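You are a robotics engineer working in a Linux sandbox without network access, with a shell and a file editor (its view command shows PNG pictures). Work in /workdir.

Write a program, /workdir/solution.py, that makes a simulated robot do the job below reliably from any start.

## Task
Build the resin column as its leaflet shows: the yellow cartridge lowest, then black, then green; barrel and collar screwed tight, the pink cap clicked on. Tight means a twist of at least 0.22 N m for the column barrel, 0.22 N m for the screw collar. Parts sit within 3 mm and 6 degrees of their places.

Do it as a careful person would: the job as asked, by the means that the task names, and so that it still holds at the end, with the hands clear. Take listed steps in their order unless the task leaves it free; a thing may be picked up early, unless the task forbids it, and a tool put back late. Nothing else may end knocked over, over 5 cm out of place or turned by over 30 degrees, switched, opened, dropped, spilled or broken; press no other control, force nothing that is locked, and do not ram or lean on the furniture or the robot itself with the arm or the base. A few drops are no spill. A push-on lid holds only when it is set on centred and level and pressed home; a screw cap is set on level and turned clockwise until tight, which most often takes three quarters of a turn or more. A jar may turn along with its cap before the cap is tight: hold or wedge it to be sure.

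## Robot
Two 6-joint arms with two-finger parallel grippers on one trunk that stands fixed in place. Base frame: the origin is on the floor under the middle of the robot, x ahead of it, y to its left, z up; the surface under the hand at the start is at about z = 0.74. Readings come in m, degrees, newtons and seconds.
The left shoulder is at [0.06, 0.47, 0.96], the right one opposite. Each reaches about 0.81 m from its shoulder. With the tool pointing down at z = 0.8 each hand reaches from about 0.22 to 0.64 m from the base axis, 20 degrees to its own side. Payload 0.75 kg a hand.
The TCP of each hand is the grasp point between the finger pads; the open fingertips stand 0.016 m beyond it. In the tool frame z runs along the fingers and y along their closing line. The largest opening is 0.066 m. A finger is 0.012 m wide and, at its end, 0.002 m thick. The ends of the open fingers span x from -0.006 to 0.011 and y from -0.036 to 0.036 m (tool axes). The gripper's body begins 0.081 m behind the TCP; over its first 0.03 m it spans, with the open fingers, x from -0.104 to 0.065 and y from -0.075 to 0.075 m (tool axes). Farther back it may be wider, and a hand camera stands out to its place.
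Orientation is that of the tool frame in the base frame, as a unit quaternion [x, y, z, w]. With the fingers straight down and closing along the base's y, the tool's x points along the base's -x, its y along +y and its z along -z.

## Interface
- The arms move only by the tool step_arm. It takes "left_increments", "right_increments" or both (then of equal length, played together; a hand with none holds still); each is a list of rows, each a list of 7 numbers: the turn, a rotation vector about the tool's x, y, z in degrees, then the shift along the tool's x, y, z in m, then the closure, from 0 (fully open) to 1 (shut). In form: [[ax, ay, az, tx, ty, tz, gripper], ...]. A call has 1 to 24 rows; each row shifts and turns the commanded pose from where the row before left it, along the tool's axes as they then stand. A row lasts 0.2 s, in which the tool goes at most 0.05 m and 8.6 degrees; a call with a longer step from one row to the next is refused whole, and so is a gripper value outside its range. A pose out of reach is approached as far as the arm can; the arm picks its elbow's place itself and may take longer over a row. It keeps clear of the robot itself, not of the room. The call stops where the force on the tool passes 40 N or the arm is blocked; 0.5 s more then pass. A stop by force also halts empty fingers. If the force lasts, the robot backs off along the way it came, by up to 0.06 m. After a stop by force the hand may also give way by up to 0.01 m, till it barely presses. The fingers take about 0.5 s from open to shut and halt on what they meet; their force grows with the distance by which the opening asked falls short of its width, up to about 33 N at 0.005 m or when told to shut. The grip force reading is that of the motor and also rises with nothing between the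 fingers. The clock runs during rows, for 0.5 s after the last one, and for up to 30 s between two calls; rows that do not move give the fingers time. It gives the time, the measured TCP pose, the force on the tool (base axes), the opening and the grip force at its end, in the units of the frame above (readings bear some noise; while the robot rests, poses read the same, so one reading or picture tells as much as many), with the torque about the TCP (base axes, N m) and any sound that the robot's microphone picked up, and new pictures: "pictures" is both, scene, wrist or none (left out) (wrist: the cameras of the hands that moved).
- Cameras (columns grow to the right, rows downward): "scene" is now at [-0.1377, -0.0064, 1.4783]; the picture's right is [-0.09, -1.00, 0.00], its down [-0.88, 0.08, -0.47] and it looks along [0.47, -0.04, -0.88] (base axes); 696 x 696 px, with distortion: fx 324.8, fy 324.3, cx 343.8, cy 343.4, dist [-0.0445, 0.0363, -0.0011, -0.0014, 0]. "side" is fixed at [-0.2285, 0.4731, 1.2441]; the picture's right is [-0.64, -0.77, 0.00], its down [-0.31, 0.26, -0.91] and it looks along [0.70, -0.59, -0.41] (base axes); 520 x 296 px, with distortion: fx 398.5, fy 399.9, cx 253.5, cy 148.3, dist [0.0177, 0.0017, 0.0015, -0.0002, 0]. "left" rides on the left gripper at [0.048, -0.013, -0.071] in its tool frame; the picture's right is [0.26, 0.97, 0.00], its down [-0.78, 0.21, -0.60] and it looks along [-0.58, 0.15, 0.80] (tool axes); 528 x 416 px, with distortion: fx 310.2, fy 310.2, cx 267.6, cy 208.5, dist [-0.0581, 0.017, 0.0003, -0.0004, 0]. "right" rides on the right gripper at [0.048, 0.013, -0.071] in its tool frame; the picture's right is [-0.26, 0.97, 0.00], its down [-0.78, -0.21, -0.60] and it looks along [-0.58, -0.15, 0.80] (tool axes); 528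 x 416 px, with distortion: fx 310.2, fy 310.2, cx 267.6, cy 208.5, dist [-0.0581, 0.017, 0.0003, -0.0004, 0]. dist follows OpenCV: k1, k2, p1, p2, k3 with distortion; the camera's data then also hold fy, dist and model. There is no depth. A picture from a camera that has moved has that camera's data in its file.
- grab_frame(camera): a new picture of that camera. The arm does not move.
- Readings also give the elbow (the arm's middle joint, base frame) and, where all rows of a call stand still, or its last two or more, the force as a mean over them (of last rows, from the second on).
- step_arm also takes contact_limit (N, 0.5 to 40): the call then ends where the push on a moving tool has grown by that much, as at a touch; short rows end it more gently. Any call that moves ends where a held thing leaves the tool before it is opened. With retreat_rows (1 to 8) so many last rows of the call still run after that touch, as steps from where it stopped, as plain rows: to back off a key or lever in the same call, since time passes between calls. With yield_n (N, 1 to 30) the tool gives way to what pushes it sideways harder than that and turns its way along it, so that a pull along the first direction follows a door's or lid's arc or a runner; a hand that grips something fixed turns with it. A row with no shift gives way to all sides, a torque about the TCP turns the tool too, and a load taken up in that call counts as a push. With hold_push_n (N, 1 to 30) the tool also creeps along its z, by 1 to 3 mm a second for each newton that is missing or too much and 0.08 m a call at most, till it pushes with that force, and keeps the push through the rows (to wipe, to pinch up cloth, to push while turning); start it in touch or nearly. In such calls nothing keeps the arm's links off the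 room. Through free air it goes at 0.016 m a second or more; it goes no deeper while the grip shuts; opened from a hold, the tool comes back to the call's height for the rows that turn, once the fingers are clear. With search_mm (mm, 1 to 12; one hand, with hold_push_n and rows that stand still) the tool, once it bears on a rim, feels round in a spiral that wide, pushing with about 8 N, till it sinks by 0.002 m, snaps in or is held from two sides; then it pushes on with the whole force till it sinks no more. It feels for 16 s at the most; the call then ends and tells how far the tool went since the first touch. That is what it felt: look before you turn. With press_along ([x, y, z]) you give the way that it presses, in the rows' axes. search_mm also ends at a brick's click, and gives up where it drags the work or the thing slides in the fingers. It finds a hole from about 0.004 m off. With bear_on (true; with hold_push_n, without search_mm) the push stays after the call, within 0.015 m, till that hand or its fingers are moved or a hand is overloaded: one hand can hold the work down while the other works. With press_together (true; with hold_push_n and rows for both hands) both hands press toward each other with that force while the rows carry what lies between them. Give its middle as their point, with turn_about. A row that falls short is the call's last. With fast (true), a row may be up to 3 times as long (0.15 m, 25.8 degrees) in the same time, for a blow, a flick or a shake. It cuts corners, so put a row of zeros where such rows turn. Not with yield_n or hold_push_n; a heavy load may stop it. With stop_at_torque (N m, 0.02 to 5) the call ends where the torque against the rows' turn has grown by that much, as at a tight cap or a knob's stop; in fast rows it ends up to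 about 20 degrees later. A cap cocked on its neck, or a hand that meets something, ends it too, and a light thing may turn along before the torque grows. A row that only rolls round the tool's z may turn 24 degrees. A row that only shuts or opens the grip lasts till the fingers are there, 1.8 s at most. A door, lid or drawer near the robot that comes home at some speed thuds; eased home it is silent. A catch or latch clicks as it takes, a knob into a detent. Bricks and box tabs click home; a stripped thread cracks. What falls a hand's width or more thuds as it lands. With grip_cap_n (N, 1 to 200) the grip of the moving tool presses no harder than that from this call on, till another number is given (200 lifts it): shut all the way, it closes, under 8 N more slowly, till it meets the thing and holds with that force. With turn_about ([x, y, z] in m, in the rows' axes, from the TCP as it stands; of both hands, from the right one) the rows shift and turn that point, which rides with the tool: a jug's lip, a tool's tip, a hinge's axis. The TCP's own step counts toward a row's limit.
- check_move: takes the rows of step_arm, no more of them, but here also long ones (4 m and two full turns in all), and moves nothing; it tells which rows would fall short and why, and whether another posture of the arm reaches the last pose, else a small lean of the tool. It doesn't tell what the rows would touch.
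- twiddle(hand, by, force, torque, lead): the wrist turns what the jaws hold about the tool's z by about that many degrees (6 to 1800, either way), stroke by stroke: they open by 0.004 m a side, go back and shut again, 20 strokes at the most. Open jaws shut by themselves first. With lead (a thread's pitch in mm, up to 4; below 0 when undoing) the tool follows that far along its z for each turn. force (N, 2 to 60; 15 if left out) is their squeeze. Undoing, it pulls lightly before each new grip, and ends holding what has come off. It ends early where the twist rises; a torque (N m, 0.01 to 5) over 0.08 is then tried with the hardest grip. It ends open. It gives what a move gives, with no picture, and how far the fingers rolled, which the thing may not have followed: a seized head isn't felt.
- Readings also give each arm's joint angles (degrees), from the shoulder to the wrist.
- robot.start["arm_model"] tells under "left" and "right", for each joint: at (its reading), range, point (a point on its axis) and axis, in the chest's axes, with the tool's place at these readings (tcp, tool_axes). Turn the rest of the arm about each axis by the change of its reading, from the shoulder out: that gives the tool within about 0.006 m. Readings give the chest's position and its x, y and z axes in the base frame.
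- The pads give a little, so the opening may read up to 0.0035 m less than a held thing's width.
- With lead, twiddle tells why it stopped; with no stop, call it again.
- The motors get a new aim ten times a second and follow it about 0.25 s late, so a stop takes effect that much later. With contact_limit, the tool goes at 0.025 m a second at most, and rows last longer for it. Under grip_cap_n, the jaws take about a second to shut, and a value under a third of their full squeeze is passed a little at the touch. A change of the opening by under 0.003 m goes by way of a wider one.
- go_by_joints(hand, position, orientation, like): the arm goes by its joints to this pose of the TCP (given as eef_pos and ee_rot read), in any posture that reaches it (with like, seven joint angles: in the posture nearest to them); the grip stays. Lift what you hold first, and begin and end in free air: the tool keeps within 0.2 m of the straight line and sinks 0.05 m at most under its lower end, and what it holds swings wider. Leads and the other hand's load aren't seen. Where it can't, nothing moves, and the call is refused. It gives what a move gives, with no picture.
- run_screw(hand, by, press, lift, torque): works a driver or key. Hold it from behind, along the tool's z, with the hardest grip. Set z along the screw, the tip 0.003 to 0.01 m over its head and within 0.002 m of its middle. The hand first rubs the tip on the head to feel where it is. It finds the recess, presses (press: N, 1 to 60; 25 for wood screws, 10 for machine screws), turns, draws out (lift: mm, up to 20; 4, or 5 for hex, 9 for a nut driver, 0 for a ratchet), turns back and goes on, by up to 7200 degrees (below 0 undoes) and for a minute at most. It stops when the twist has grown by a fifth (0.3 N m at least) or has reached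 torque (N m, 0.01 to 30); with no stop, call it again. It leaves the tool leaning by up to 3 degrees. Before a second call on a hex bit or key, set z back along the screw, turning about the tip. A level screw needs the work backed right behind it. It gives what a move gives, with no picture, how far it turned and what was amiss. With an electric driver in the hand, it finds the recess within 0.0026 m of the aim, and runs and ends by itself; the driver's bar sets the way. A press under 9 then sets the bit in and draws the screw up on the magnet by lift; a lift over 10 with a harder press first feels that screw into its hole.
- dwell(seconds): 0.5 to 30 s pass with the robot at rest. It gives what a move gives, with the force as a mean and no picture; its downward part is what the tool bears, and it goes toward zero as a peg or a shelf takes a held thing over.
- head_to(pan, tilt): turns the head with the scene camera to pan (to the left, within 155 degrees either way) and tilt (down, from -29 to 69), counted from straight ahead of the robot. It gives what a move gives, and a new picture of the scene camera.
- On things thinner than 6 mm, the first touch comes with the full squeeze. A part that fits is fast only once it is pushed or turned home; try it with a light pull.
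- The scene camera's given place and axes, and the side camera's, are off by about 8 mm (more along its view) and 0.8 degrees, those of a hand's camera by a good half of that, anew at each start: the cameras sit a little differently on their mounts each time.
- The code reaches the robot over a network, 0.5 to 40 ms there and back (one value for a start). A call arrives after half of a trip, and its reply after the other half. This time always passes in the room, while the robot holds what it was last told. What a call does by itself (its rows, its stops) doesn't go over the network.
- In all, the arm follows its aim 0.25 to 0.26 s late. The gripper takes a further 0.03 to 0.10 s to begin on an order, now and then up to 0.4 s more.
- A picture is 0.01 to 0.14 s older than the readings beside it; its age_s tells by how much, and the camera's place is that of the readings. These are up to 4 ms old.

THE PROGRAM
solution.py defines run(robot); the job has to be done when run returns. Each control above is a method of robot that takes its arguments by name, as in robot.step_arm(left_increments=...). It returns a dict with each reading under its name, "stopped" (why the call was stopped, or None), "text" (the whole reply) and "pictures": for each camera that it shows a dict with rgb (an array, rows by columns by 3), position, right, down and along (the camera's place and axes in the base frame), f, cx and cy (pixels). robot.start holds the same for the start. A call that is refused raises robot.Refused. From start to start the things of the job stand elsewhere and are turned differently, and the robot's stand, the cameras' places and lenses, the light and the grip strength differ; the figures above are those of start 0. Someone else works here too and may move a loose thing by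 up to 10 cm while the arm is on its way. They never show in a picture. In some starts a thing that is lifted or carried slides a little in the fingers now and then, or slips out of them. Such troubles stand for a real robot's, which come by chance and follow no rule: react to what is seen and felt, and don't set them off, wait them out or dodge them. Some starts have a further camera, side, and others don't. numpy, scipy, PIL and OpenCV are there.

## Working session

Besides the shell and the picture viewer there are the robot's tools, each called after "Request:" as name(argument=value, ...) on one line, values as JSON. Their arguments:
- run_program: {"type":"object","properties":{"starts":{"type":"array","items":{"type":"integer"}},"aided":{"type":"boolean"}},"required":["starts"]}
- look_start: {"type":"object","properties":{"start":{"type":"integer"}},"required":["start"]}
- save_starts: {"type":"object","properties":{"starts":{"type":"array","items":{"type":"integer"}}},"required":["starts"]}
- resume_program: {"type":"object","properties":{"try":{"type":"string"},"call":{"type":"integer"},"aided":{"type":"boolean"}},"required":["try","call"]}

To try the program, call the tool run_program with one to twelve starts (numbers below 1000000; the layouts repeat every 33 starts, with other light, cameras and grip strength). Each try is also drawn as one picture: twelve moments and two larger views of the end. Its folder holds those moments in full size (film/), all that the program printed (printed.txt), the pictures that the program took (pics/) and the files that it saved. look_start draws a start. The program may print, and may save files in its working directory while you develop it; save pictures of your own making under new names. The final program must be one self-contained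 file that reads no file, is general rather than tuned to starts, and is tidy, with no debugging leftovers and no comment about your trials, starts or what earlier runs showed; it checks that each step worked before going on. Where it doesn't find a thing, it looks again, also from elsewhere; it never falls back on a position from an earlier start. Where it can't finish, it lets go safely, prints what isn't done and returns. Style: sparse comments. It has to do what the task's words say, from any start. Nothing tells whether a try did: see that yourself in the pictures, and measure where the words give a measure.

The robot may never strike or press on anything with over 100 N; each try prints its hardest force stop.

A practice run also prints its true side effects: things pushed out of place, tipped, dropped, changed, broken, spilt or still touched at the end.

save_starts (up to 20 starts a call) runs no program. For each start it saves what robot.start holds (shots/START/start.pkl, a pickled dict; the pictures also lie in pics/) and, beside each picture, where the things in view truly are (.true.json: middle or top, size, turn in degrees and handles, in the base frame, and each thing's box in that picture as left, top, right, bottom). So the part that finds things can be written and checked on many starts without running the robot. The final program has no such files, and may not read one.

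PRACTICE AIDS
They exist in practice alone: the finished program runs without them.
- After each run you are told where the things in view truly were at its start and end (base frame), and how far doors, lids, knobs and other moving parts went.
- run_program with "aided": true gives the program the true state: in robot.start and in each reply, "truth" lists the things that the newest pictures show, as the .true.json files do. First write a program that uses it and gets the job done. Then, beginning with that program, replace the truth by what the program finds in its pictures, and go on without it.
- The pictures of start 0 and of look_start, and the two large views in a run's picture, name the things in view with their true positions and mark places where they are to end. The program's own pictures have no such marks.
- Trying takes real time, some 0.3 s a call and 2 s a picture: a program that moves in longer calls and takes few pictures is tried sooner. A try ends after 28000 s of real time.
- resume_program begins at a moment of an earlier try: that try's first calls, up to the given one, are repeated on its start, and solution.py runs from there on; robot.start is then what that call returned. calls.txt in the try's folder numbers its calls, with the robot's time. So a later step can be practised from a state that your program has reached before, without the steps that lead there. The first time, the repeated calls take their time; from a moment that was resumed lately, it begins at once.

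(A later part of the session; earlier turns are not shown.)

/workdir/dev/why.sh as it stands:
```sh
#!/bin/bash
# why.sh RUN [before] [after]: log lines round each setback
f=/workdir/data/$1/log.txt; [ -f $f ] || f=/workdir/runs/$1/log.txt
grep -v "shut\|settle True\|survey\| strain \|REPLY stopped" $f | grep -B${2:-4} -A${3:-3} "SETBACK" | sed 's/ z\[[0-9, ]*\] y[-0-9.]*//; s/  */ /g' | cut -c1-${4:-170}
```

Request:
run_program(starts=[99,101,102,104,105,106,108,109,112,113,114,115], aided=true)

```text
start 99: the program ran to its end; ended at 1245 s after 464 calls; force stops 0; side effects: none; picture: runs/032_start99/film.png
truly, at the start (base frame, m): large frit middle [0.37, 0.085, 0.76], turned -90.0 degrees; seal ring middle [0.37, -0.145, 0.76], turned -90.0 degrees; resin cartridge middle [0.288, 0.133, 0.755], turned -116.0 degrees; carbon cartridge middle [0.426, 0.178, 0.763], turned -95.0 degrees; guard cartridge middle [0.569, -0.084, 0.763], turned -95.0 degrees; small frit middle [0.37, 0.17, 0.76], turned -90.0 degrees; column head middle [0.329, -0.019, 0.769], turned 37.0 degrees; column barrel middle [0.553, 0.11, 0.801], turned 95.0 degrees; screw collar middle [0.51, -0.186, 0.758], turned -84.0 degrees; luer cap middle [0.328, -0.081, 0.756], turned -19.0 degrees; column foot middle [0.47, -0.03, 0.777], turned -90.0 degrees; column kit board middle [0.44, -0.03, 0.749], turned -90.0 degrees; blue scrub top middle [0.47, 0.435, 0.758]; folded scrub top middle [0.459, -0.474, 0.769], turned -89.0 degrees; folded scrub top middle [0.476, -0.469, 0.749], turned -91.0 degrees
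truly, at the end (base frame, m): large frit middle [0.468, -0.029, 0.796], turned -104.0 degrees; seal ring middle [0.469, -0.029, 0.8], turned -100.0 degrees; resin cartridge middle [0.468, -0.028, 0.816], turned -160.0 degrees; carbon cartridge middle [0.468, -0.029, 0.846], turned -55.0 degrees; guard cartridge middle [0.468, -0.029, 0.876], turned -110.0 degrees; small frit middle [0.468, -0.029, 0.893], turned -20.0 degrees; column head middle [0.468, -0.028, 0.918], turned 56.0 degrees; column barrel middle [0.468, -0.028, 0.854], turned 41.0 degrees; screw collar middle [0.468, -0.028, 0.905], turned 9.0 degrees; luer cap middle [0.468, -0.028, 0.939], turned 31.0 degrees; folded scrub top middle [0.459, -0.474, 0.769], turned -89.0 degrees; blue scrub top middle [0.471, 0.435, 0.758]; folded scrub top middle [0.476, -0.469, 0.749], turned -91.0 degrees
the column head is out of reach
The column is built.

start 101: the program ran to its end; ended at 690 s after 302 calls; force stops 0; side effects: none; picture: runs/032_start101/film.png
truly, at the start (base frame, m): large frit middle [0.37, 0.285, 0.76], turned -90.0 degrees; seal ring middle [0.37, 0.055, 0.76], turned -90.0 degrees; resin cartridge middle [0.346, 0.125, 0.763], turned -118.0 degrees; carbon cartridge middle [0.274, 0.062, 0.755], turned 121.0 degrees; guard cartridge middle [0.369, 0.184, 0.763], turned -137.0 degrees; small frit middle [0.37, 0.37, 0.761], turned -90.0 degrees; column head middle [0.537, 0.268, 0.769], turned -116.0 degrees; column barrel middle [0.545, 0.341, 0.802], turned 127.0 degrees; screw collar middle [0.53, -0.009, 0.758], turned 152.0 degrees; luer cap middle [0.46, -0.005, 0.756], turned -56.0 degrees; column foot middle [0.47, 0.17, 0.777], turned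 -90.0 degrees; column kit board middle [0.44, 0.17, 0.749], turned -90.0 degrees; folded scrub top middle [0.459, -0.274, 0.769], turned -89.0 degrees; folded scrub top middle [0.476, -0.269, 0.749], turned -91.0 degrees; blue scrub top middle [0.47, 0.635, 0.758]; resin column leaflet middle [0.736, 0.144, 0.873], turned -87.0 degrees
truly, at the end (base frame, m): large frit middle [0.469, 0.171, 0.797], turned -96.0 degrees; seal ring middle [0.47, 0.171, 0.8], turned -81.0 degrees; resin cartridge middle [0.47, 0.17, 0.817], turned -109.0 degrees; carbon cartridge middle [0.47, 0.17, 0.847], turned 146.0 degrees; guard cartridge middle [0.469, 0.17, 0.877], turned -113.0 degrees; small frit middle [0.469, 0.17, 0.894], turned -20.0 degrees; column head middle [0.469, 0.17, 0.919], turned -126.0 degrees; column barrel middle [0.47, 0.171, 0.855], turned 143.0 degrees; screw collar middle [0.47, 0.171, 0.905], turned -153.0 degrees; luer cap middle [0.469, 0.17, 0.94], turned -51.0 degrees; folded scrub top middle [0.459, -0.274, 0.769], turned -89.0 degrees; folded scrub top middle [0.476, -0.269, 0.749], turned -91.0 degrees; column foot middle [0.47, 0.171, 0.778], turned -91.0 degrees; column kit board middle [0.44, 0.171, 0.75], turned -90.0 degrees; blue scrub top middle [0.47, 0.635, 0.758]
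The column is built.

start 102: the program ran to its end; ended at 900 s after 379 calls; force stops 0; side effects: none; picture: runs/032_start102/film.png
truly, at the start (base frame, m): large frit middle [0.42, 0.235, 0.76], turned -90.0 degrees; seal ring middle [0.42, 0.005, 0.76], turned -90.0 degrees; resin cartridge middle [0.372, 0.162, 0.763], turned -178.0 degrees; carbon cartridge middle [0.596, 0.257, 0.764], turned -11.0 degrees; guard cartridge middle [0.383, -0.111, 0.763], turned -121.0 degrees; small frit middle [0.42, 0.319, 0.761], turned -90.0 degrees; column head middle [0.579, 0.322, 0.77], turned -45.0 degrees; column barrel middle [0.517, 0.24, 0.801], turned -177.0 degrees; screw collar middle [0.329, 0.08, 0.75], turned 174.0 degrees; luer cap middle [0.462, 0.218, 0.756], turned -109.0 degrees; blue scrub top middle [0.52, 0.585, 0.758]; column foot middle [0.52, 0.12, 0.777], turned -90.0 degrees; column kit board middle [0.49, 0.12, 0.749], turned -90.0 degrees; folded scrub top middle [0.509, -0.324, 0.769], turned -89.0 degrees; folded scrub top middle [0.526, -0.319, 0.749], turned -91.0 degrees
truly, at the end (base frame, m): large frit middle [0.517, 0.122, 0.797], turned -96.0 degrees; seal ring middle [0.517, 0.122, 0.8], turned -82.0 degrees; resin cartridge middle [0.517, 0.123, 0.817], turned -166.0 degrees; carbon cartridge middle [0.517, 0.122, 0.847], turned -17.0 degrees; guard cartridge middle [0.517, 0.122, 0.876], turned -94.0 degrees; small frit middle [0.517, 0.122, 0.893], turned -111.0 degrees; column head middle [0.517, 0.122, 0.918], turned -72.0 degrees; column barrel middle [0.517, 0.123, 0.854], turned -148.0 degrees; screw collar middle [0.517, 0.123, 0.905], turned -172.0 degrees; luer cap middle [0.517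, 0.122, 0.94], turned -143.0 degrees; folded scrub top middle [0.509, -0.324, 0.769], turned -89.0 degrees; folded scrub top middle [0.526, -0.319, 0.749], turned -91.0 degrees; blue scrub top middle [0.52, 0.585, 0.758]; column foot middle [0.517, 0.123, 0.778], turned -90.0 degrees; column kit board middle [0.488, 0.123, 0.75], turned -89.0 degrees
The column is built.

start 104: the program ran to its end; ended at 787 s after 334 calls; force stops 0; side effects: none; picture: runs/032_start104/film.png
truly, at the start (base frame, m): large frit middle [0.37, 0.235, 0.761], turned -90.0 degrees; seal ring middle [0.37, 0.005, 0.76], turned -90.0 degrees; resin cartridge middle [0.274, -0.061, 0.755], turned 137.0 degrees; carbon cartridge middle [0.283, 0.1, 0.755], turned -142.0 degrees; guard cartridge middle [0.511, 0.222, 0.764], turned 167.0 degrees; small frit middle [0.37, 0.32, 0.761], turned -90.0 degrees; column head middle [0.437, 0.252, 0.77], turned -114.0 degrees; column barrel middle [0.52, 0.32, 0.802], turned -90.0 degrees; screw collar middle [0.365, -0.099, 0.758], turned -123.0 degrees; luer cap middle [0.447, 0.196, 0.757], turned -170.0 degrees; column foot middle [0.47, 0.12, 0.778], turned -90.0 degrees; column kit board middle [0.44, 0.12, 0.75], turned -90.0 degrees; folded scrub top middle [0.459, -0.324, 0.769], turned -89.0 degrees; folded scrub top middle [0.476, -0.319, 0.749], turned -91.0 degrees; resin column leaflet middle [0.732, 0.096, 0.873], turned -90.0 degrees
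truly, at the end (base frame, m): large frit middle [0.47, 0.122, 0.796], turned -101.0 degrees; seal ring middle [0.469, 0.122, 0.8], turned -73.0 degrees; resin cartridge middle [0.469, 0.122, 0.816], turned 156.0 degrees; carbon cartridge middle [0.47, 0.121, 0.846], turned -124.0 degrees; guard cartridge middle [0.47, 0.122, 0.876], turned 158.0 degrees; small frit middle [0.47, 0.121, 0.893], turned -38.0 degrees; column head middle [0.469, 0.121, 0.918], turned -127.0 degrees; column barrel middle [0.469, 0.122, 0.854], turned -81.0 degrees; screw collar middle [0.469, 0.122, 0.905], turned -74.0 degrees; luer cap middle [0.469, 0.121, 0.939], turned 163.0 degrees; folded scrub top middle [0.459, -0.324, 0.769], turned -89.0 degrees; folded scrub top middle [0.476, -0.319, 0.749], turned -91.0 degrees; blue scrub top middle [0.47, 0.585, 0.758]; column foot middle [0.469, 0.122, 0.777], turned -91.0 degrees; column kit board middle [0.44, 0.123, 0.749], turned -90.0 degrees
The column is built.

start 105: the program ran to its end; ended at 1629 s after 746 calls; force stops 0; side effects: none; picture: runs/032_start105/film.png
truly, at the start (base frame, m): large frit middle [0.42, 0.135, 0.761], turned -90.0 degrees; seal ring middle [0.42, -0.095, 0.76], turned -90.0 degrees; resin cartridge middle [0.318, 0.039, 0.755], turned -88.0 degrees; carbon cartridge middle [0.325, 0.11, 0.755], turned -68.0 degrees; guard cartridge middle [0.592, -0.064, 0.763], turned -91.0 degrees; small frit middle [0.42, 0.22, 0.761], turned -90.0 degrees; column head middle [0.391, 0.015, 0.77], turned -126.0 degrees; column barrel middle [0.527, 0.202, 0.802], turned 178.0 degrees; screw collar middle [0.519, -0.194, 0.758], turned -112.0 degrees; luer cap middle [0.344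, -0.132, 0.748], turned 23.0 degrees; column kit board middle [0.49, 0.02, 0.75], turned -90.0 degrees; column foot middle [0.52, 0.02, 0.778], turned -90.0 degrees; folded scrub top middle [0.509, -0.424, 0.769], turned -89.0 degrees; folded scrub top middle [0.526, -0.419, 0.749], turned -91.0 degrees
truly, at the end (base frame, m): large frit middle [0.519, 0.02, 0.796], turned -153.0 degrees; seal ring middle [0.518, 0.021, 0.8], turned -93.0 degrees; resin cartridge middle [0.518, 0.021, 0.816], turned -136.0 degrees; carbon cartridge middle [0.518, 0.021, 0.846], turned 4.0 degrees; guard cartridge middle [0.518, 0.02, 0.876], turned -142.0 degrees; small frit middle [0.519, 0.02, 0.893], turned -29.0 degrees; column head middle [0.519, 0.02, 0.918], turned -164.0 degrees; column barrel middle [0.519, 0.021, 0.854], turned -142.0 degrees; screw collar middle [0.519, 0.021, 0.905], turned 6.0 degrees; luer cap middle [0.519, 0.02, 0.939], turned 25.0 degrees; folded scrub top middle [0.509, -0.424, 0.769], turned -89.0 degrees; blue scrub top middle [0.521, 0.485, 0.758]; folded scrub top middle [0.526, -0.419, 0.749], turned -91.0 degrees
stopped in row 7 (left hand): the held thing left the tool; the commanded pose is now the measured one
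the green cartridge does not go in
the green cartridge does not go in
the green cartridge does not go in
The column is built.

start 106: the program ran to its end; ended at 858 s after 340 calls; force stops 0; side effects: none; picture: runs/032_start106/film.png
truly, at the start (base frame, m): large frit middle [0.37, 0.185, 0.761], turned -90.0 degrees; seal ring middle [0.37, -0.045, 0.76], turned -90.0 degrees; resin cartridge middle [0.393, -0.102, 0.763], turned -96.0 degrees; carbon cartridge middle [0.288, 0.149, 0.755], turned -177.0 degrees; guard cartridge middle [0.286, 0.07, 0.755], turned -43.0 degrees; small frit middle [0.37, 0.27, 0.761], turned -90.0 degrees; column head middle [0.287, 0.207, 0.761], turned 116.0 degrees; column barrel middle [0.445, 0.229, 0.802], turned -180.0 degrees; screw collar middle [0.301, -0.127, 0.757], turned -130.0 degrees; luer cap middle [0.553, 0.111, 0.757], turned 29.0 degrees; column foot middle [0.47, 0.07, 0.778], turned -90.0 degrees; column kit board middle [0.44, 0.07, 0.75], turned -90.0 degrees; folded scrub top middle [0.459, -0.374, 0.769], turned -89.0 degrees; folded scrub top middle [0.476, -0.369, 0.749], turned -91.0 degrees
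truly, at the end (base frame, m): large frit middle [0.47, 0.072, 0.796], turned -134.0 degrees; seal ring middle [0.47, 0.072, 0.8], turned -76.0 degrees; resin cartridge middle [0.469, 0.071, 0.816], turned -82.0 degrees; carbon cartridge middle [0.47, 0.071, 0.846], turned -116.0 degrees; guard cartridge middle [0.47, 0.072, 0.876], turned -28.0 degrees; small frit middle [0.47, 0.072, 0.893], turned -41.0 degrees; column head middle [0.47, 0.071, 0.918], turned -173.0 degrees; column barrel middle [0.47, 0.072, 0.854], turned -153.0 degrees; screw collar middle [0.47, 0.072, 0.905], turned -28.0 degrees; luer cap middle [0.47, 0.071, 0.939], turned 61.0 degrees; folded scrub top middle [0.459, -0.374, 0.769], turned -89.0 degrees; folded scrub top middle [0.476, -0.369, 0.749], turned -91.0 degrees; blue scrub top middle [0.47, 0.535, 0.758]
The column is built.

start 108: the program ran to its end; ended at 917 s after 379 calls; force stops 0; side effects: none; picture: runs/032_start108/film.png
truly, at the start (base frame, m): large frit middle [0.37, 0.235, 0.761], turned -90.0 degrees; seal ring middle [0.37, 0.005, 0.76], turned -90.0 degrees; resin cartridge middle [0.313, 0.054, 0.763], turned -154.0 degrees; carbon cartridge middle [0.314, 0.306, 0.764], turned 164.0 degrees; guard cartridge middle [0.433, 0.305, 0.764], turned -166.0 degrees; small frit middle [0.37, 0.32, 0.761], turned -90.0 degrees; column head middle [0.532, 0.253, 0.77], turned -100.0 degrees; column barrel middle [0.464, 0.241, 0.802], turned 27.0 degrees; screw collar middle [0.324, -0.096, 0.758], turned -57.0 degrees; luer cap middle [0.463, -0.077, 0.756], turned -26.0 degrees; column foot middle [0.47, 0.12, 0.778], turned -90.0 degrees; column kit board middle [0.44, 0.12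, 0.75], turned -90.0 degrees; folded scrub top middle [0.459, -0.324, 0.769], turned -89.0 degrees; folded scrub top middle [0.476, -0.319, 0.749], turned -91.0 degrees; resin column leaflet middle [0.733, 0.081, 0.873], turned -90.0 degrees; blue scrub top middle [0.47, 0.585, 0.758]
truly, at the end (base frame, m): large frit middle [0.469, 0.121, 0.796], turned -101.0 degrees; seal ring middle [0.469, 0.121, 0.8], turned -71.0 degrees; resin cartridge middle [0.469, 0.122, 0.816], turned -134.0 degrees; carbon cartridge middle [0.469, 0.122, 0.846], turned 78.0 degrees; guard cartridge middle [0.47, 0.122, 0.876], turned 168.0 degrees; small frit middle [0.47, 0.122, 0.893], turned 172.0 degrees; column head middle [0.469, 0.121, 0.918], turned -127.0 degrees; column barrel middle [0.469, 0.122, 0.854], turned 54.0 degrees; screw collar middle [0.469, 0.122, 0.905], turned 11.0 degrees; luer cap middle [0.469, 0.121, 0.939], turned -20.0 degrees; folded scrub top middle [0.459, -0.324, 0.769], turned -89.0 degrees; folded scrub top middle [0.476, -0.319, 0.749], turned -91.0 degrees; blue scrub top middle [0.47, 0.585, 0.758]; column foot middle [0.469, 0.122, 0.777], turned -90.0 degrees; column kit board middle [0.44, 0.122, 0.749], turned -90.0 degrees
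The column is built.

start 109: the program ran to its end; ended at 1675 s after 353 calls; force stops 0; side effects: rc barrel on the floor; picture: runs/032_start109/film.png
truly, at the start (base frame, m): large frit middle [0.37, 0.235, 0.76], turned -90.0 degrees; seal ring middle [0.37, 0.005, 0.76], turned -90.0 degrees; resin cartridge middle [0.437, -0.003, 0.763], turned -86.0 degrees; carbon cartridge middle [0.331, 0.065, 0.763], turned -90.0 degrees; guard cartridge middle [0.565, 0.017, 0.763], turned -23.0 degrees; small frit middle [0.37, 0.32, 0.761], turned -90.0 degrees; column head middle [0.44, 0.32, 0.77], turned -90.0 degrees; column barrel middle [0.306, 0.135, 0.801], turned 127.0 degrees; screw collar middle [0.52, -0.08, 0.758], turned -90.0 degrees; luer cap middle [0.582, -0.026, 0.748], turned 55.0 degrees; column foot middle [0.47, 0.12, 0.777], turned -90.0 degrees; column kit board middle [0.44, 0.12, 0.749], turned -90.0 degrees; resin column leaflet middle [0.713, 0.157, 0.873], turned -89.0 degrees; folded scrub top middle [0.459, -0.324, 0.769], turned -89.0 degrees; folded scrub top middle [0.476, -0.319, 0.749], turned -91.0 degrees; blue scrub top middle [0.47, 0.585, 0.758]
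truly, at the end (base frame, m): large frit middle [0.469, 0.12, 0.797], turned -160.0 degrees; seal ring middle [0.469, 0.12, 0.8], turned -75.0 degrees; resin cartridge middle [0.437, -0.002, 0.763], turned -86.0 degrees; carbon cartridge middle [0.331, 0.065, 0.763], turned -90.0 degrees; guard cartridge middle [0.514, 0.0, 0.763], turned -8.0 degrees; small frit middle [0.37, 0.318, 0.761], turned -90.0 degrees; column head middle [0.44, 0.319, 0.77], turned -90.0 degrees; column barrel middle [0.865, -0.197, 0.022], turned -156.0 degrees; screw collar middle [0.519, -0.079, 0.758], turned -90.0 degrees; luer cap middle [0.338, 0.14, 0.757], turned 73.0 degrees; folded scrub top middle [0.459, -0.324, 0.769], turned -89.0 degrees; folded scrub top middle [0.476, -0.319, 0.749], turned -91.0 degrees; blue scrub top middle [0.47, 0.585, 0.758]; column foot middle [0.47, 0.12, 0.778], turned -90.0 degrees; column kit board middle [0.44, 0.12, 0.75], turned -90.0 degrees
the column barrel is out of reach
the column barrel is out of reach
the column barrel is out of reach
the column barrel is out of reach
the column barrel is out of reach
the column barrel is out of reach
the column barrel is out of reach
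the column barrel is not in the fingers
the column barrel has moved
the column barrel is out of reach
the column barrel is not in the fingers
Stopping: the column barrel does not take its place
Not fitted: column barrel, yellow cartridge, black cartridge, green cartridge, small frit, column head, screw collar, luer cap

start 112: the program ran to its end; ended at 1820 s after 741 calls; force stops 0; side effects: none; picture: runs/032_start112/film.png
truly, at the start (base frame, m): large frit middle [0.37, 0.184, 0.76], turned -90.0 degrees; seal ring middle [0.37, -0.045, 0.76], turned -90.0 degrees; resin cartridge middle [0.363, 0.11, 0.763], turned -133.0 degrees; carbon cartridge middle [0.437, -0.1, 0.763], turned 45.0 degrees; guard cartridge middle [0.51, -0.036, 0.763], turned 24.0 degrees; small frit middle [0.37, 0.269, 0.76], turned -90.0 degrees; column head middle [0.344, 0.026, 0.769], turned -72.0 degrees; column barrel middle [0.512, 0.187, 0.801], turned -72.0 degrees; screw collar middle [0.521, -0.148, 0.758], turned 104.0 degrees; luer cap middle [0.284, -0.154, 0.746], turned -79.0 degrees; column foot middle [0.47, 0.07, 0.777], turned -90.0 degrees; column kit board middle [0.44, 0.07, 0.749], turned -90.0 degrees; folded scrub top middle [0.459, -0.374, 0.769], turned -89.0 degrees; folded scrub top middle [0.476, -0.369, 0.749], turned -91.0 degrees; blue scrub top middle [0.47, 0.535, 0.758]; resin column leaflet middle [0.721, 0.101, 0.873], turned -93.0 degrees
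truly, at the end (base frame, m): large frit middle [0.47, 0.072, 0.796], turned -90.0 degrees; seal ring middle [0.47, 0.073, 0.8], turned -75.0 degrees; resin cartridge middle [0.469, 0.072, 0.816], turned -117.0 degrees; carbon cartridge middle [0.469, 0.072, 0.846], turned 61.0 degrees; guard cartridge middle [0.469, 0.072, 0.876], turned -11.0 degrees; small frit middle [0.469, 0.072, 0.893], turned -34.0 degrees; column head middle [0.34, 0.009, 0.769], turned -102.0 degrees; column barrel middle [0.469, 0.072, 0.854], turned -61.0 degrees; screw collar middle [0.469, 0.072, 0.905], turned 78.0 degrees; luer cap middle [0.335, 0.04, 0.756], turned 131.0 degrees; folded scrub top middle [0.459, -0.374, 0.769], turned -89.0 degrees; folded scrub top middle [0.476, -0.369, 0.749], turned -91.0 degrees; blue scrub top middle [0.47, 0.535, 0.758]; column foot middle [0.469, 0.072, 0.777], turned -90.0 degrees; column kit board middle [0.439, 0.073, 0.749], turned -90.0 degrees
the column head has shifted in the fingers
the screw collar has shifted in the fingers
the cap does not click
the cap does not click
the cap does not click
the cap does not click
the cap does not click
the cap does not click
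the cap does not click
the cap does not click
the cap does not click
the cap does not click
Stopping: the luer cap does not take its place
Not fitted: luer cap

start 113: the program ran to its end; ended at 926 s after 385 calls; force stops 0; side effects: none; picture: runs/032_start113/film.png
truly, at the start (base frame, m): large frit middle [0.37, 0.084, 0.761], turned -90.0 degrees; seal ring middle [0.37, -0.145, 0.76], turned -90.0 degrees; resin cartridge middle [0.327, -0.24, 0.763], turned 144.0 degrees; carbon cartridge middle [0.548, 0.082, 0.764], turned -21.0 degrees; guard cartridge middle [0.484, -0.204, 0.763], turned -151.0 degrees; small frit middle [0.37, 0.169, 0.761], turned -90.0 degrees; column head middle [0.462, 0.12, 0.77], turned 6.0 degrees; column barrel middle [0.314, -0.042, 0.802], turned -41.0 degrees; screw collar middle [0.55, -0.144, 0.758], turned 162.0 degrees; luer cap middle [0.414, -0.19, 0.756], turned 167.0 degrees; column foot middle [0.47, -0.03, 0.778], turned -90.0 degrees; column kit board middle [0.44, -0.03, 0.75], turned -90.0 degrees; folded scrub top middle [0.459, -0.474, 0.769], turned -89.0 degrees; folded scrub top middle [0.476, -0.469, 0.749], turned -91.0 degrees; blue scrub top middle [0.47, 0.435, 0.758]; resin column leaflet middle [0.733, -0.039, 0.873], turned -91.0 degrees
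truly, at the end (base frame, m): large frit middle [0.47, -0.029, 0.796], turned -90.0 degrees; seal ring middle [0.47, -0.028, 0.8], turned -89.0 degrees; resin cartridge middle [0.469, -0.028, 0.816], turned -138.0 degrees; carbon cartridge middle [0.47, -0.028, 0.846], turned -3.0 degrees; guard cartridge middle [0.47, -0.028, 0.876], turned -104.0 degrees; small frit middle [0.47, -0.028, 0.893], turned -177.0 degrees; column head middle [0.47, -0.028, 0.918], turned -69.0 degrees; column barrel middle [0.47, -0.028, 0.854], turned -30.0 degrees; screw collar middle [0.47, -0.028, 0.905], turned -148.0 degrees; luer cap middle [0.47, -0.028, 0.939], turned -128.0 degrees; folded scrub top middle [0.459, -0.474, 0.769], turned -89.0 degrees; blue scrub top middle [0.47, 0.435, 0.758]; folded scrub top middle [0.476, -0.469, 0.749], turned -91.0 degrees
the large frit sits askew in the fingers
the right arm falls short
The column is built.

start 114: the program ran to its end; ended at 1088 s after 516 calls; force stops 0; side effects: none; picture: runs/032_start114/film.png
truly, at the start (base frame, m): large frit middle [0.42, 0.135, 0.76], turned -90.0 degrees; seal ring middle [0.42, -0.095, 0.76], turned -90.0 degrees; resin cartridge middle [0.366, 0.044, 0.763], turned -24.0 degrees; carbon cartridge middle [0.481, 0.221, 0.763], turned -122.0 degrees; guard cartridge middle [0.362, -0.198, 0.763], turned -135.0 degrees; small frit middle [0.42, 0.22, 0.76], turned -90.0 degrees; column head middle [0.6, 0.117, 0.769], turned -133.0 degrees; column barrel middle [0.57, 0.22, 0.801], turned -90.0 degrees; screw collar middle [0.497, -0.17, 0.758], turned -83.0 degrees; luer cap middle [0.438, 0.042, 0.756], turned 178.0 degrees; column foot middle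 [0.52, 0.02, 0.777], turned -90.0 degrees; column kit board middle [0.49, 0.02, 0.749], turned -90.0 degrees; resin column leaflet middle [0.741, 0.029, 0.873], turned -89.0 degrees; blue scrub top middle [0.52, 0.485, 0.758]
truly, at the end (base frame, m): large frit middle [0.507, 0.016, 0.797], turned -57.0 degrees; seal ring middle [0.507, 0.016, 0.8], turned -88.0 degrees; resin cartridge middle [0.507, 0.016, 0.817], turned -75.0 degrees; carbon cartridge middle [0.507, 0.016, 0.846], turned 163.0 degrees; guard cartridge middle [0.507, 0.016, 0.876], turned -40.0 degrees; small frit middle [0.507, 0.016, 0.893], turned 175.0 degrees; column head middle [0.507, 0.016, 0.918], turned -154.0 degrees; column barrel middle [0.507, 0.017, 0.854], turned -101.0 degrees; screw collar middle [0.507, 0.016, 0.905], turned 18.0 degrees; luer cap middle [0.507, 0.016, 0.94], turned 148.0 degrees; folded scrub top middle [0.509, -0.424, 0.769], turned -89.0 degrees; folded scrub top middle [0.526, -0.419, 0.749], turned -91.0 degrees; blue scrub top middle [0.521, 0.485, 0.758]
the black cartridge has moved
The column is built.

start 115: the program ran to its end; ended at 961 s after 374 calls; force stops 0; side effects: none; picture: runs/032_start115/film.png
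truly, at the start (base frame, m): large frit middle [0.37, 0.084, 0.76], turned -90.0 degrees; seal ring middle [0.37, -0.145, 0.76], turned -90.0 degrees; resin cartridge middle [0.552, -0.134, 0.763], turned 2.0 degrees; carbon cartridge middle [0.446, -0.132, 0.763], turned -135.0 degrees; guard cartridge middle [0.289, -0.066, 0.759], turned -100.0 degrees; small frit middle [0.37, 0.169, 0.76], turned -90.0 degrees; column head middle [0.512, 0.081, 0.769], turned 146.0 degrees; column barrel middle [0.553, 0.158, 0.801], turned -54.0 degrees; screw collar middle [0.389, -0.253, 0.758], turned -105.0 degrees; luer cap middle [0.283, -0.177, 0.748], turned 82.0 degrees; folded scrub top middle [0.459, -0.474, 0.769], turned -89.0 degrees; folded scrub top middle [0.476, -0.469, 0.749], turned -91.0 degrees; column foot middle [0.47, -0.03, 0.777], turned -90.0 degrees; column kit board middle [0.44, -0.03, 0.749], turned -90.0 degrees; blue scrub top middle [0.47, 0.435, 0.758]
truly, at the end (base frame, m): large frit middle [0.466, -0.027, 0.797], turned -103.0 degrees; seal ring middle [0.466, -0.028, 0.8], turned -89.0 degrees; resin cartridge middle [0.466, -0.028, 0.816], turned 20.0 degrees; carbon cartridge middle [0.466, -0.028, 0.846], turned -117.0 degrees; guard cartridge middle [0.466, -0.028, 0.876], turned -174.0 degrees; small frit middle [0.466, -0.028, 0.893], turned -176.0 degrees; column head middle [0.466, -0.028, 0.918], turned 166.0 degrees; column barrel middle [0.466, -0.027, 0.854], turned -43.0 degrees; screw collar middle [0.466, -0.027, 0.905], turned 38.0 degrees; luer cap middle [0.466, -0.028, 0.94], turned -5.0 degrees; folded scrub top middle [0.459, -0.474, 0.769], turned -89.0 degrees; blue scrub top middle [0.471, 0.435, 0.758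]; folded scrub top middle [0.476, -0.469, 0.749], turned -91.0 degrees
the green cartridge sits askew in the fingers
The column is built.
```

```bash
cd /workdir && for d in runs/032_*; do cp -r $d data/; done; grep -v "shut\|settle True\|survey\| strain \|hover\|align" data/032_start109/log.txt | sed 's/ z\[[0-9, ]*\] y[-0-9.]*//; s/  */ /g' | cut -c1-170 | grep -n "" | sed -n '4,22p;45,200p' | grep -v "column \[\|gauge" | head -120
```

```text
4:[35 111] place seal ring [369. 8.7 759.3] tilt 0.0 T[370, 5, 760] t0 @35
5:[35 111] place screw collar [519.9 -75.2 758.6] tilt 0.0 T[520, -80, 758] t0 @35
6:[35 111] place yellow cartridge [436.5 1. 763. ] tilt 0.0 T[437, -3, 763] t0 @35
7:[35 111] place black cartridge [329.4 68.1 763. ] tilt 0.0 T[331, 65, 763] t0 @35
8:[35 111] place large frit [366.9 239.1 759.1] tilt 0.0 T[370, 235, 760] t0 @35
9:[35 111] place small frit [366.1 324.3 759.3] tilt 0.0 T[370, 320, 761] t0 @35
10:[35 111] place column head [436.2 325. 768.7] tilt 0.0 T[440, 320, 770] t0 @35
11:[35 111] LOCATE column barrel
12:[38 149] closely column barrel [636. -11. 793.] 0.32 [657.2 -15.4 784.2] tilt 56.1 T[306, 135, 801] t0 @38
13:[38 149] place column barrel [657.2 -15.4 786. ] tilt 56.1 T[306, 135, 801] t0 @38
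14:[38 149] LOCATE green cartridge
15:[41 187] closely green cartridge [564. 23. 763.] 0.65 [564. 22.7 763.8] tilt 0.4 T[565, 17, 763] t0 @41
16:[41 187] place green cartridge [563.9 22.8 763.8] tilt 0.0 T[565, 17, 763] t0 @41
17:[41 187] LOCATE luer cap
18:[45 216] closely luer cap [581. -21. 748.] 0.54 [580.3 -20.6 748.9] tilt 0.5 T[582, -26, 748] t0 @45
19:[45 216] place luer cap [580.2 -20.7 748.9] tilt 0.0 T[582, -26, 748] t0 @45
20:[45 216] PLAN large frit left cost 28 tilt 10 az 30 turn -40 sweep 0 none
21:[46 228] seen large frit 0.79 [367.1 240.5 758.1] tilt 0.0 [ 0.27 1.4 -1.05] T[370, 235, 760] t0 @46
22:[47 230] seen large frit 0.78 [367.1 240.4 758.7] tilt 0.1 [-0.07 -0.03 0.65] T[370, 235, 760] t0 @47
45:[91 304] place seal ring [468. 125.6 799.5] tilt 0.0 T[470, 121, 800] t0 @91
46:[91 304] PLAN luer cap {'tall': True} None
47:[91 304] PLAN luer cap {'aside': True} None
48:[91 304] PINCH luer cap ('right', array([577.4, -22.7, 769.2]), array([ 0.46, 0.34, -0.82]), array([-0.59, 0.81, 0. ])) [0. 0. 1.]
49:[93 317] seen luer cap 0.46 [580.5 -20. 748.8] tilt 0.0 [ 0.22 0.71 -0.1 ] T[582, -26, 748] t0 @93
50:[94 319] seen luer cap 0.44 [580.5 -19.8 748.9] tilt 0.1 [0.01 0.16 0.09] T[582, -26, 748] t0 @94
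51:[100 327] PUT AWAY luer cap
52:[104 339] REPLY heard: thud
53:[104 339] let go luer cap
54:[105 340] REPLY heard: thud
55:[106 342] LOCATE luer cap
56:[112 374] closely luer cap [338. 145. 753.] 0.61 [335.9 144.8 757.5] tilt 1.1 T[338, 140, 757] t0 @112
57:[112 374] place luer cap [335.9 144.7 757.5] tilt 0.0 T[338, 140, 757] t0 @112
58:[112 374] PLAN column barrel None
59:[112 374] PINCH column barrel None [0.83 0.02 0.56]
60:[112 374] PLAN green cartridge {'aside': True} left cost 60 tilt 30 az -45 turn -30 sweep 0 [514. 5.9 748. ] tilt 0.0
61:[112 374] PLAN green cartridge {'aside': True} left cost 60 tilt 30 az -45 turn -30 sweep 0 [514. 5.9 748. ] tilt 0.0
62:[113 386] seen green cartridge 0.70 [563. 23.9 763.9] tilt 0.1 [-0.89 1.15 0.11] T[564, 18, 763] t0 @113
63:[114 388] seen green cartridge 0.71 [562.9 23.9 763.9] tilt 0.3 [-0.18 0. -0.01] T[564, 18, 763] t0 @114
66:[122 404] let go green cartridge
67:[124 407] place green cartridge [514. 5.9 763. ] tilt 0.0 T[514, 0, 763] t0 @124
68:[124 407] LOCATE column barrel
69:[129 431] closely column barrel [642. -23. 794.] 0.30 [658.5 -15.2 782.2] tilt 57.0 T[865, -197, 22] t88 z[-12, 56] y-156.0 @129
70:[129 431] place column barrel [658.5 -15.2 785.4] tilt 57.0 T[865, -197, 22] t88 z[-12, 56] y-156.0 @129
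71:[129 431] PLAN column barrel None
72:[129 431] PINCH column barrel None [0.84 0.03 0.54]
73:[129 431] SETBACK the column barrel is out of reach
75:[130 444] LOCATE column barrel
76:[135 467] closely column barrel [642. -24. 794.] 0.34 [655.3 -16.6 791.8] tilt 31.8 T[865, -197, 22] t88 z[-12, 56] y-156.0 @135
77:[135 467] place column barrel [655.3 -16.6 795.4] tilt 31.8 T[865, -197, 22] t88 z[-12, 56] y-156.0 @135
78:[135 467] PLAN column barrel None
79:[135 467] PINCH column barrel None [0.53 0.01 0.85]
80:[135 467] SETBACK the column barrel is out of reach
82:[136 482] LOCATE column barrel
83:[142 511] closely column barrel [ 454. -100. 799.] 0.09 [455. -96.5 773.7] tilt 100.0 T[865, -197, 22] t88 z[-12, 56] y-156.0 @142
84:[145 529] closely column barrel [639. -27. 784.] 0.21 [641.5 -2.7 761.3] tilt 90.9 T[865, -197, 22] t88 z[-12, 56] y-156.0 @145
85:[149 554] closely column barrel [599. 99. 789.] 0.13 [598.7 101.4 786. ] tilt 129.4 T[865, -197, 22] t88 z[-12, 56] y-156.0 @149
86:[161 614] closely column barrel [642. -14. 793.] 0.26 [648.2 -15.1 796.4] tilt 40.5 T[865, -197, 22] t88 z[-12, 56] y-156.0 @161
87:[165 641] closely column barrel [501. 159. 805.] 0.11 [501.7 158.6 815.3] tilt 45.6 T[865, -197, 22] t88 z[-12, 56] y-156.0 @165
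88:[169 663] closely column barrel [538. -30. 768.] 0.19 [546.8 -18.5 801.9] tilt 33.1 T[865, -197, 22] t88 z[-12, 56] y-156.0 @169
89:[169 663] place column barrel [648.2 -15.1 796.4] tilt 40.5 T[865, -197, 22] t88 z[-12, 56] y-156.0 @169
90:[169 663] PLAN column barrel None
91:[169 663] PINCH column barrel None [0.65 0.08 0.76]
92:[169 663] SETBACK the column barrel is out of reach
94:[170 675] LOCATE column barrel
95:[175 698] closely column barrel [639. -28. 794.] 0.27 [657.1 -27.1 784.2] tilt 55.1 T[865, -197, 22] t88 z[-12, 56] y-156.0 @175
96:[178 720] closely column barrel [597. 97. 787.] 0.14 [598.4 103.9 788.4] tilt 131.4 T[865, -197, 22] t88 z[-12, 56] y-156.0 @178
97:[181 739] closely column barrel [545. 145. 797.] 0.21 [525.2 123.7 811.9] tilt 55.7 T[865, -197, 22] t88 z[-12, 56] y-156.0 @181
98:[181 739] place column barrel [657.1 -27.1 786.5] tilt 55.1 T[865, -197, 22] t88 z[-12, 56] y-156.0 @181
99:[181 739] PLAN column barrel None
100:[181 739] PINCH column barrel None [0.82 0.01 0.57]
101:[181 739] SETBACK the column barrel is out of reach
103:[182 751] LOCATE column barrel
104:[188 780] closely column barrel [ 457. -101. 799.] 0.09 [ 460.5 -106. 771.2] tilt 83.2 T[865, -197, 22] t88 z[-12, 56] y-156.0 @188
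105:[191 802] closely column barrel [493. 38. 804.] 0.13 [512.2 49.4 806.7] tilt 18.8 T[865, -197, 22] t88 z[-12, 56] y-156.0 @191
106:[194 820] closely column barrel [639. -23. 796.] 0.21 [636.2 -21.3 800.5] tilt 28.3 T[865, -197, 22] t88 z[-12, 56] y-156.0 @194
107:[206 882] closely column barrel [641. -14. 794.] 0.30 [657.7 -15.7 782.9] tilt 55.7 T[865, -197, 22] t88 z[-12, 56] y-156.0 @206
108:[209 906] closely column barrel [469. 352. 772.] 0.12 [491.3 344.9 771.1] tilt 82.4 T[865, -197, 22] t88 z[-12, 56] y-156.0 @209
109:[213 928] closely column barrel [538. -30. 768.] 0.19 [514.9 -23.5 800.4] tilt 34.2 T[865, -197, 22] t88 z[-12, 56] y-156.0 @213
110:[213 928] place column barrel [657.7 -15.7 786.1] tilt 55.7 T[865, -197, 22] t88 z[-12, 56] y-156.0 @213
111:[213 928] PLAN column barrel None
112:[213 928] PINCH column barrel None [0.83 0.02 0.56]
113:[213 928] SETBACK the column barrel is out of reach
115:[214 942] LOCATE column barrel
116:[220 972] closely column barrel [ 457. -100. 799.] 0.10 [468.3 -96.5 773.5] tilt 98.2 T[865, -197, 22] t88 z[-12, 56] y-156.0 @220
117:[224 998] closely column barrel [598. 99. 787.] 0.13 [598.4 101.6 786. ] tilt 129.0 T[865, -197, 22] t88 z[-12, 56] y-156.0 @224
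118:[228 1017] closely column barrel [643. -21. 793.] 0.30 [658.4 -14.9 782.7] tilt 56.5 T[865, -197, 22] t88 z[-12, 56] y-156.0 @228
119:[228 1017] place column barrel [658.4 -14.9 785.7] tilt 56.5 T[865, -197, 22] t88 z[-12, 56] y-156.0 @228
120:[228 1017] PLAN column barrel None
121:[228 1017] PINCH column barrel None [0.83 0.02 0.55]
122:[228 1017] SETBACK the column barrel is out of reach
124:[229 1032] LOCATE column barrel
125:[234 1057] closely column barrel [598. 100. 786.] 0.13 [598.6 103. 787.9] tilt 131.1 T[865, -197, 22] t88 z[-12, 56] y-156.0 @234
126:[238 1076] closely column barrel [639. -28. 793.] 0.28 [657.2 -23.2 783.7] tilt 55.3 T[865, -197, 22] t88 z[-12, 56] y-156.0 @238
127:[241 1097] closely column barrel [534. 98. 794.] 0.09 [518.2 89.5 818.7] tilt 26.4 T[865, -197, 22] t88 z[-12, 56] y-156.0 @241
128:[241 1097] place column barrel [657.2 -23.2 786.4] tilt 55.3 T[865, -197, 22] t88 z[-12, 56] y-156.0 @241
129:[241 1097] PLAN column barrel None
130:[241 1097] PINCH column barrel None [0.82 0.02 0.57]
131:[241 1097] SETBACK the column barrel is out of reach
133:[242 1111] LOCATE column barrel
134:[248 1138] closely column barrel [ 459. -104. 797.] 0.09 [469.5 -95.9 768.7] tilt 81.0 T[865, -197, 22] t88 z[-12, 56] y-156.0 @248
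135:[251 1160] closely column barrel [491. 38. 804.] 0.09 [491.4 39.9 791.4] tilt 56.3 T[865, -197, 22] t88 z[-12, 56] y-156.0 @251
136:[255 1187] closely column barrel [599. 98. 789.] 0.14 [598. 103.7 787.7] tilt 130.3 T[865, -197, 22] t88 z[-12, 56] y-156.0 @255
137:[267 1249] closely column barrel [643. -14. 793.] 0.27 [642.7 -17.1 797. ] tilt 28.5 T[865, -197, 22] t88 z[-12, 56] y-156.0 @267
138:[271 1276] closely column barrel [500. 164. 804.] 0.13 [470.1 169.6 807.5] tilt 122.9 T[865, -197, 22] t88 z[-12, 56] y-156.0 @271
139:[275 1299] closely column barrel [538. -30. 768.] 0.19 [537.9 -17.8 803.3] tilt 33.1 T[865, -197, 22] t88 z[-12, 56] y-156.0 @275
140:[275 1299] place column barrel [642.7 -17.1 797. ] tilt 28.5 T[865, -197, 22] t88 z[-12, 56] y-156.0 @275
141:[275 1299] PLAN column barrel right cost 199 tilt 75 az 30 turn 0 sweep 0 [ 432. -107.5 771. ] tilt 90.0
142:[277 1318] seen column barrel 0.19 [642.9 -14.3 797.2] tilt 28.1 [0.6 1.88 0.08] T[865, -197, 22] t88 z[-12, 56] y-156.0 @277
143:[278 1320] seen column barrel 0.14 [643. -15.4 797.2] tilt 28.2 [ 0.01 -1.08 0.02] T[865, -197, 22] t88 z[-12, 56] y-156.0 @278
144:[284 1329] SETBACK the column barrel is not in the fingers
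145:[284 1329] let go column barrel
147:[288 1342] LOCATE column barrel
148:[293 1367] closely column barrel [639. 106. 796.] 0.17 [638.2 100.9 785.1] tilt 55.8 T[865, -197, 22] t88 z[-12, 56] y-156.0 @293
149:[297 1388] closely column barrel [633. -15. 798.] 0.17 [640.1 -15.1 786.8] tilt 60.0 T[865, -197, 22] t88 z[-12, 56] y-156.0 @297
150:[300 1412] closely column barrel [597. 95. 764.] 0.18 [641.4 94. 793.2] tilt 175.8 T[865, -197, 22] t88 z[-12, 56] y-156.0 @300
151:[312 1474] closely column barrel [650. -13. 794.] 0.24 [648.2 -18.8 799.9] tilt 25.9 T[865, -197, 22] t88 z[-12, 56] y-156.0 @312
152:[316 1503] closely column barrel [494. 159. 818.] 0.16 [493.1 158. 811.2] tilt 49.0 T[865, -197, 22] t88 z[-12, 56] y-156.0 @316
153:[320 1526] closely column barrel [451. 200. 811.] 0.08 [454.3 198. 791.8] tilt 61.0 T[865, -197, 22] t88 z[-12, 56] y-156.0 @320
154:[320 1526] place column barrel [648.2 -18.8 799.9] tilt 25.9 T[865, -197, 22] t88 z[-12, 56] y-156.0 @320
155:[320 1526] PLAN column barrel right cost 217 tilt -75 az -150 turn -180 sweep 0 [492.8 -99.6 771. ] tilt 90.0
```

```bash
cd /workdir && dev/why.sh 032_start112 7 12 200 | head -48
```

```text
[264 656] align [0.75 0.54 0.19] 0.58
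[275 669] settle False 10 [-0.13 0.1 1.78]
[276 669] gauge [ 2.82 0.03 0.62 0.24 -6.89 0.02] 0.55/0.69 z 163.0 open 11.8 T[470, 71, 931] t5 @276
[285 681] gauge [ 1.85 -0.02 -0.6 -0.22 -3.22 -0. ] 0.47/0.67 z 159.0 open 11.8 T[471, 70, 927] t3 @285
[296 694] settle False 10 [-1.04 0.96 0.35]
[297 695] gauge [ 3.46 -0.17 0.32 -0.4 -7.3 -0.04] 0.46/0.58 z 161.2 open 11.8 T[468, 73, 930] t8 @297
[297 695] hover 160.5 [ 1.33 -1.56 161.2 -5.41 5.66]
[298 696] SETBACK the column head has shifted in the fingers
[298 696] PUT AWAY column head
[301 705] let go column head
[304 711] column [-0.84 1.34 0.14 0.03 0.01 0.19] [468.44 76.36 748.49] T[469, 72, 778] t0 @304
[304 711] inspect column head [ -0.1 -0. 149.5] tilt 1.6 150:0.21 151:0.18 156:0.11 158:0.11 161:0.06 T[334, 39, 770] t67 @304
[304 711] place column head [468.4 76.4 918. ] tilt 0.0 T[334, 39, 770] t67 @304
[304 711] PLAN screw collar right cost 103 tilt 10 az 30 turn 60 sweep 0 [333.9 44.4 748.5] tilt 0.0
[306 721] seen screw collar 0.68 [ 522. -139.9 759.1] tilt 0.1 [ 0.06 -0.19 0.57] T[521, -146, 758] t0 @306
[307 722] seen screw collar 0.61 [ 521.9 -140.1 759. ] tilt 0.2 [-0.19 -0.19 -0.09] T[521, -146, 758] t0 @307
[310 728] gauge [-0.66 0.02 -0.02 0.19 -0.11 0. ] 0.67/0.67 z 21.3 open 50.0 T[519, -146, 779] t1 @310
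[311 733] SETBACK the screw collar has shifted in the fingers
[311 733] PUT AWAY screw collar
[314 740] let go screw collar
[317 746] column [-0.97 0.36 -0.03 -0.01 -0.03 -0.05] [468.44 76.36 748.49] T[469, 72, 777] t0 @317
[317 746] LOCATE screw collar
[322 769] closely screw collar [331. 45. 773.] 0.61 [331. 44.4 774.7] tilt 47.4 T[333, 40, 774] t47 @322
[322 769] place screw collar [331. 44.4 774.7] tilt 47.4 T[333, 40, 774] t47 @322
[322 769] PLAN screw collar left cost 70 tilt 25 az 0 turn 6 sweep 110 none
[326 787] seen screw collar 0.74 [332. 44.7 775.3] tilt 47.4 [1.01 0.25 0.64] T[333, 40, 774] t47 @326
[327 789] seen screw collar 0.75 [332. 44.8 775.5] tilt 47.4 [-0.03 0.09 0.22] T[333, 40, 774] t47 @327
[333 798] gauge [-0.06 0.18 -0.05 0.54 -0.17 -0. ] 0.71/0.71 z 42.2 open 49.6 T[332, 42, 796] t47 @333
[335 804] gauge [ 2.8 -0.12 -2.11 -0.29 -1.54 -0. ] 0.65/0.76 z 199.6 open 49.3 T[472, 70, 957] t2 @335
[336 806] gauge [-0.01 -0.01 0.01 -0.06 0. 0. ] 0.77/0.77 z 181.5 open 49.3 T[470, 70, 939] t0 @336
--
[420 1008] gauge [-0.43 -0.01 0.3 0.1 -0.07 0. ] 0.66/0.68 z 197.5 open 12.0 T[469, 73, 955] t0 @420
[420 1008] align [0.77 0.14 0.59] 0.53
[427 1016] gauge [-0.19 -0. 0.17 0.07 -0.11 0. ] 0.65/0.68 z 192.7 open 12.0 T[469, 73, 950] t0 @427
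[427 1016] hover 192.5 [ 0.43 0.27 192.75 -0.07 0.05]
[428 1017] gauge [-0.06 -0.03 0.08 -0.02 -0.14 -0. ] 0.69/0.70 z 186.1 open 12.0 T[469, 73, 943] t1 @428
[428 1017] entered 191 [ 0.12 0.48 186.1 0.19 -0.23]
[429 1019] sunk 183 [ 0.8 -0.15 183.48 -0.11 -0.01] F[5.5, -5.8, 1.2] M[0.09, 0.14, 0.01] roll -0.02 open 12.0
[432 1022] SETBACK the cap does not click
[432 1022] PUT AWAY luer cap
[435 1032] let go luer cap
[438 1038] column [ 1.02 -0.2 0.3 0.02 0.05 0.13] [467.08 78.62 748.49] T[469, 72, 777] t0 @438
[439 1041] column [ 1.28 0.11 0.41 -0. 0.05 0.41] [467.08 78.62 748.49] T[469, 72, 777] t0 @439
[440 1044] column [ 0.68 0.17 0.2 0.06 0. -0.37] [467.08 78.62 748.49] T[469, 72, 777] t0 @440
[440 1044] inspect luer cap none 183:0.02 188:0.02 189:0.03 191:0.02 183:0.01 187:0.01 189:0.01 191:0.01 183:0.01 187:0.01 189:0.01 191:0.01 T[333, -123, 756] t0 @440
[440 1044] LOCATE luer cap
[446 1070] closely luer cap [ 334. -119. 754.] 0.58 [ 333.3 -118.3 756.6] tilt 2.6 T[333, -123, 756] t0 @446
[446 1070] place luer cap [ 333.6 -118.1 756.6] tilt 0.0 T[333, -123, 756] t0 @446
```

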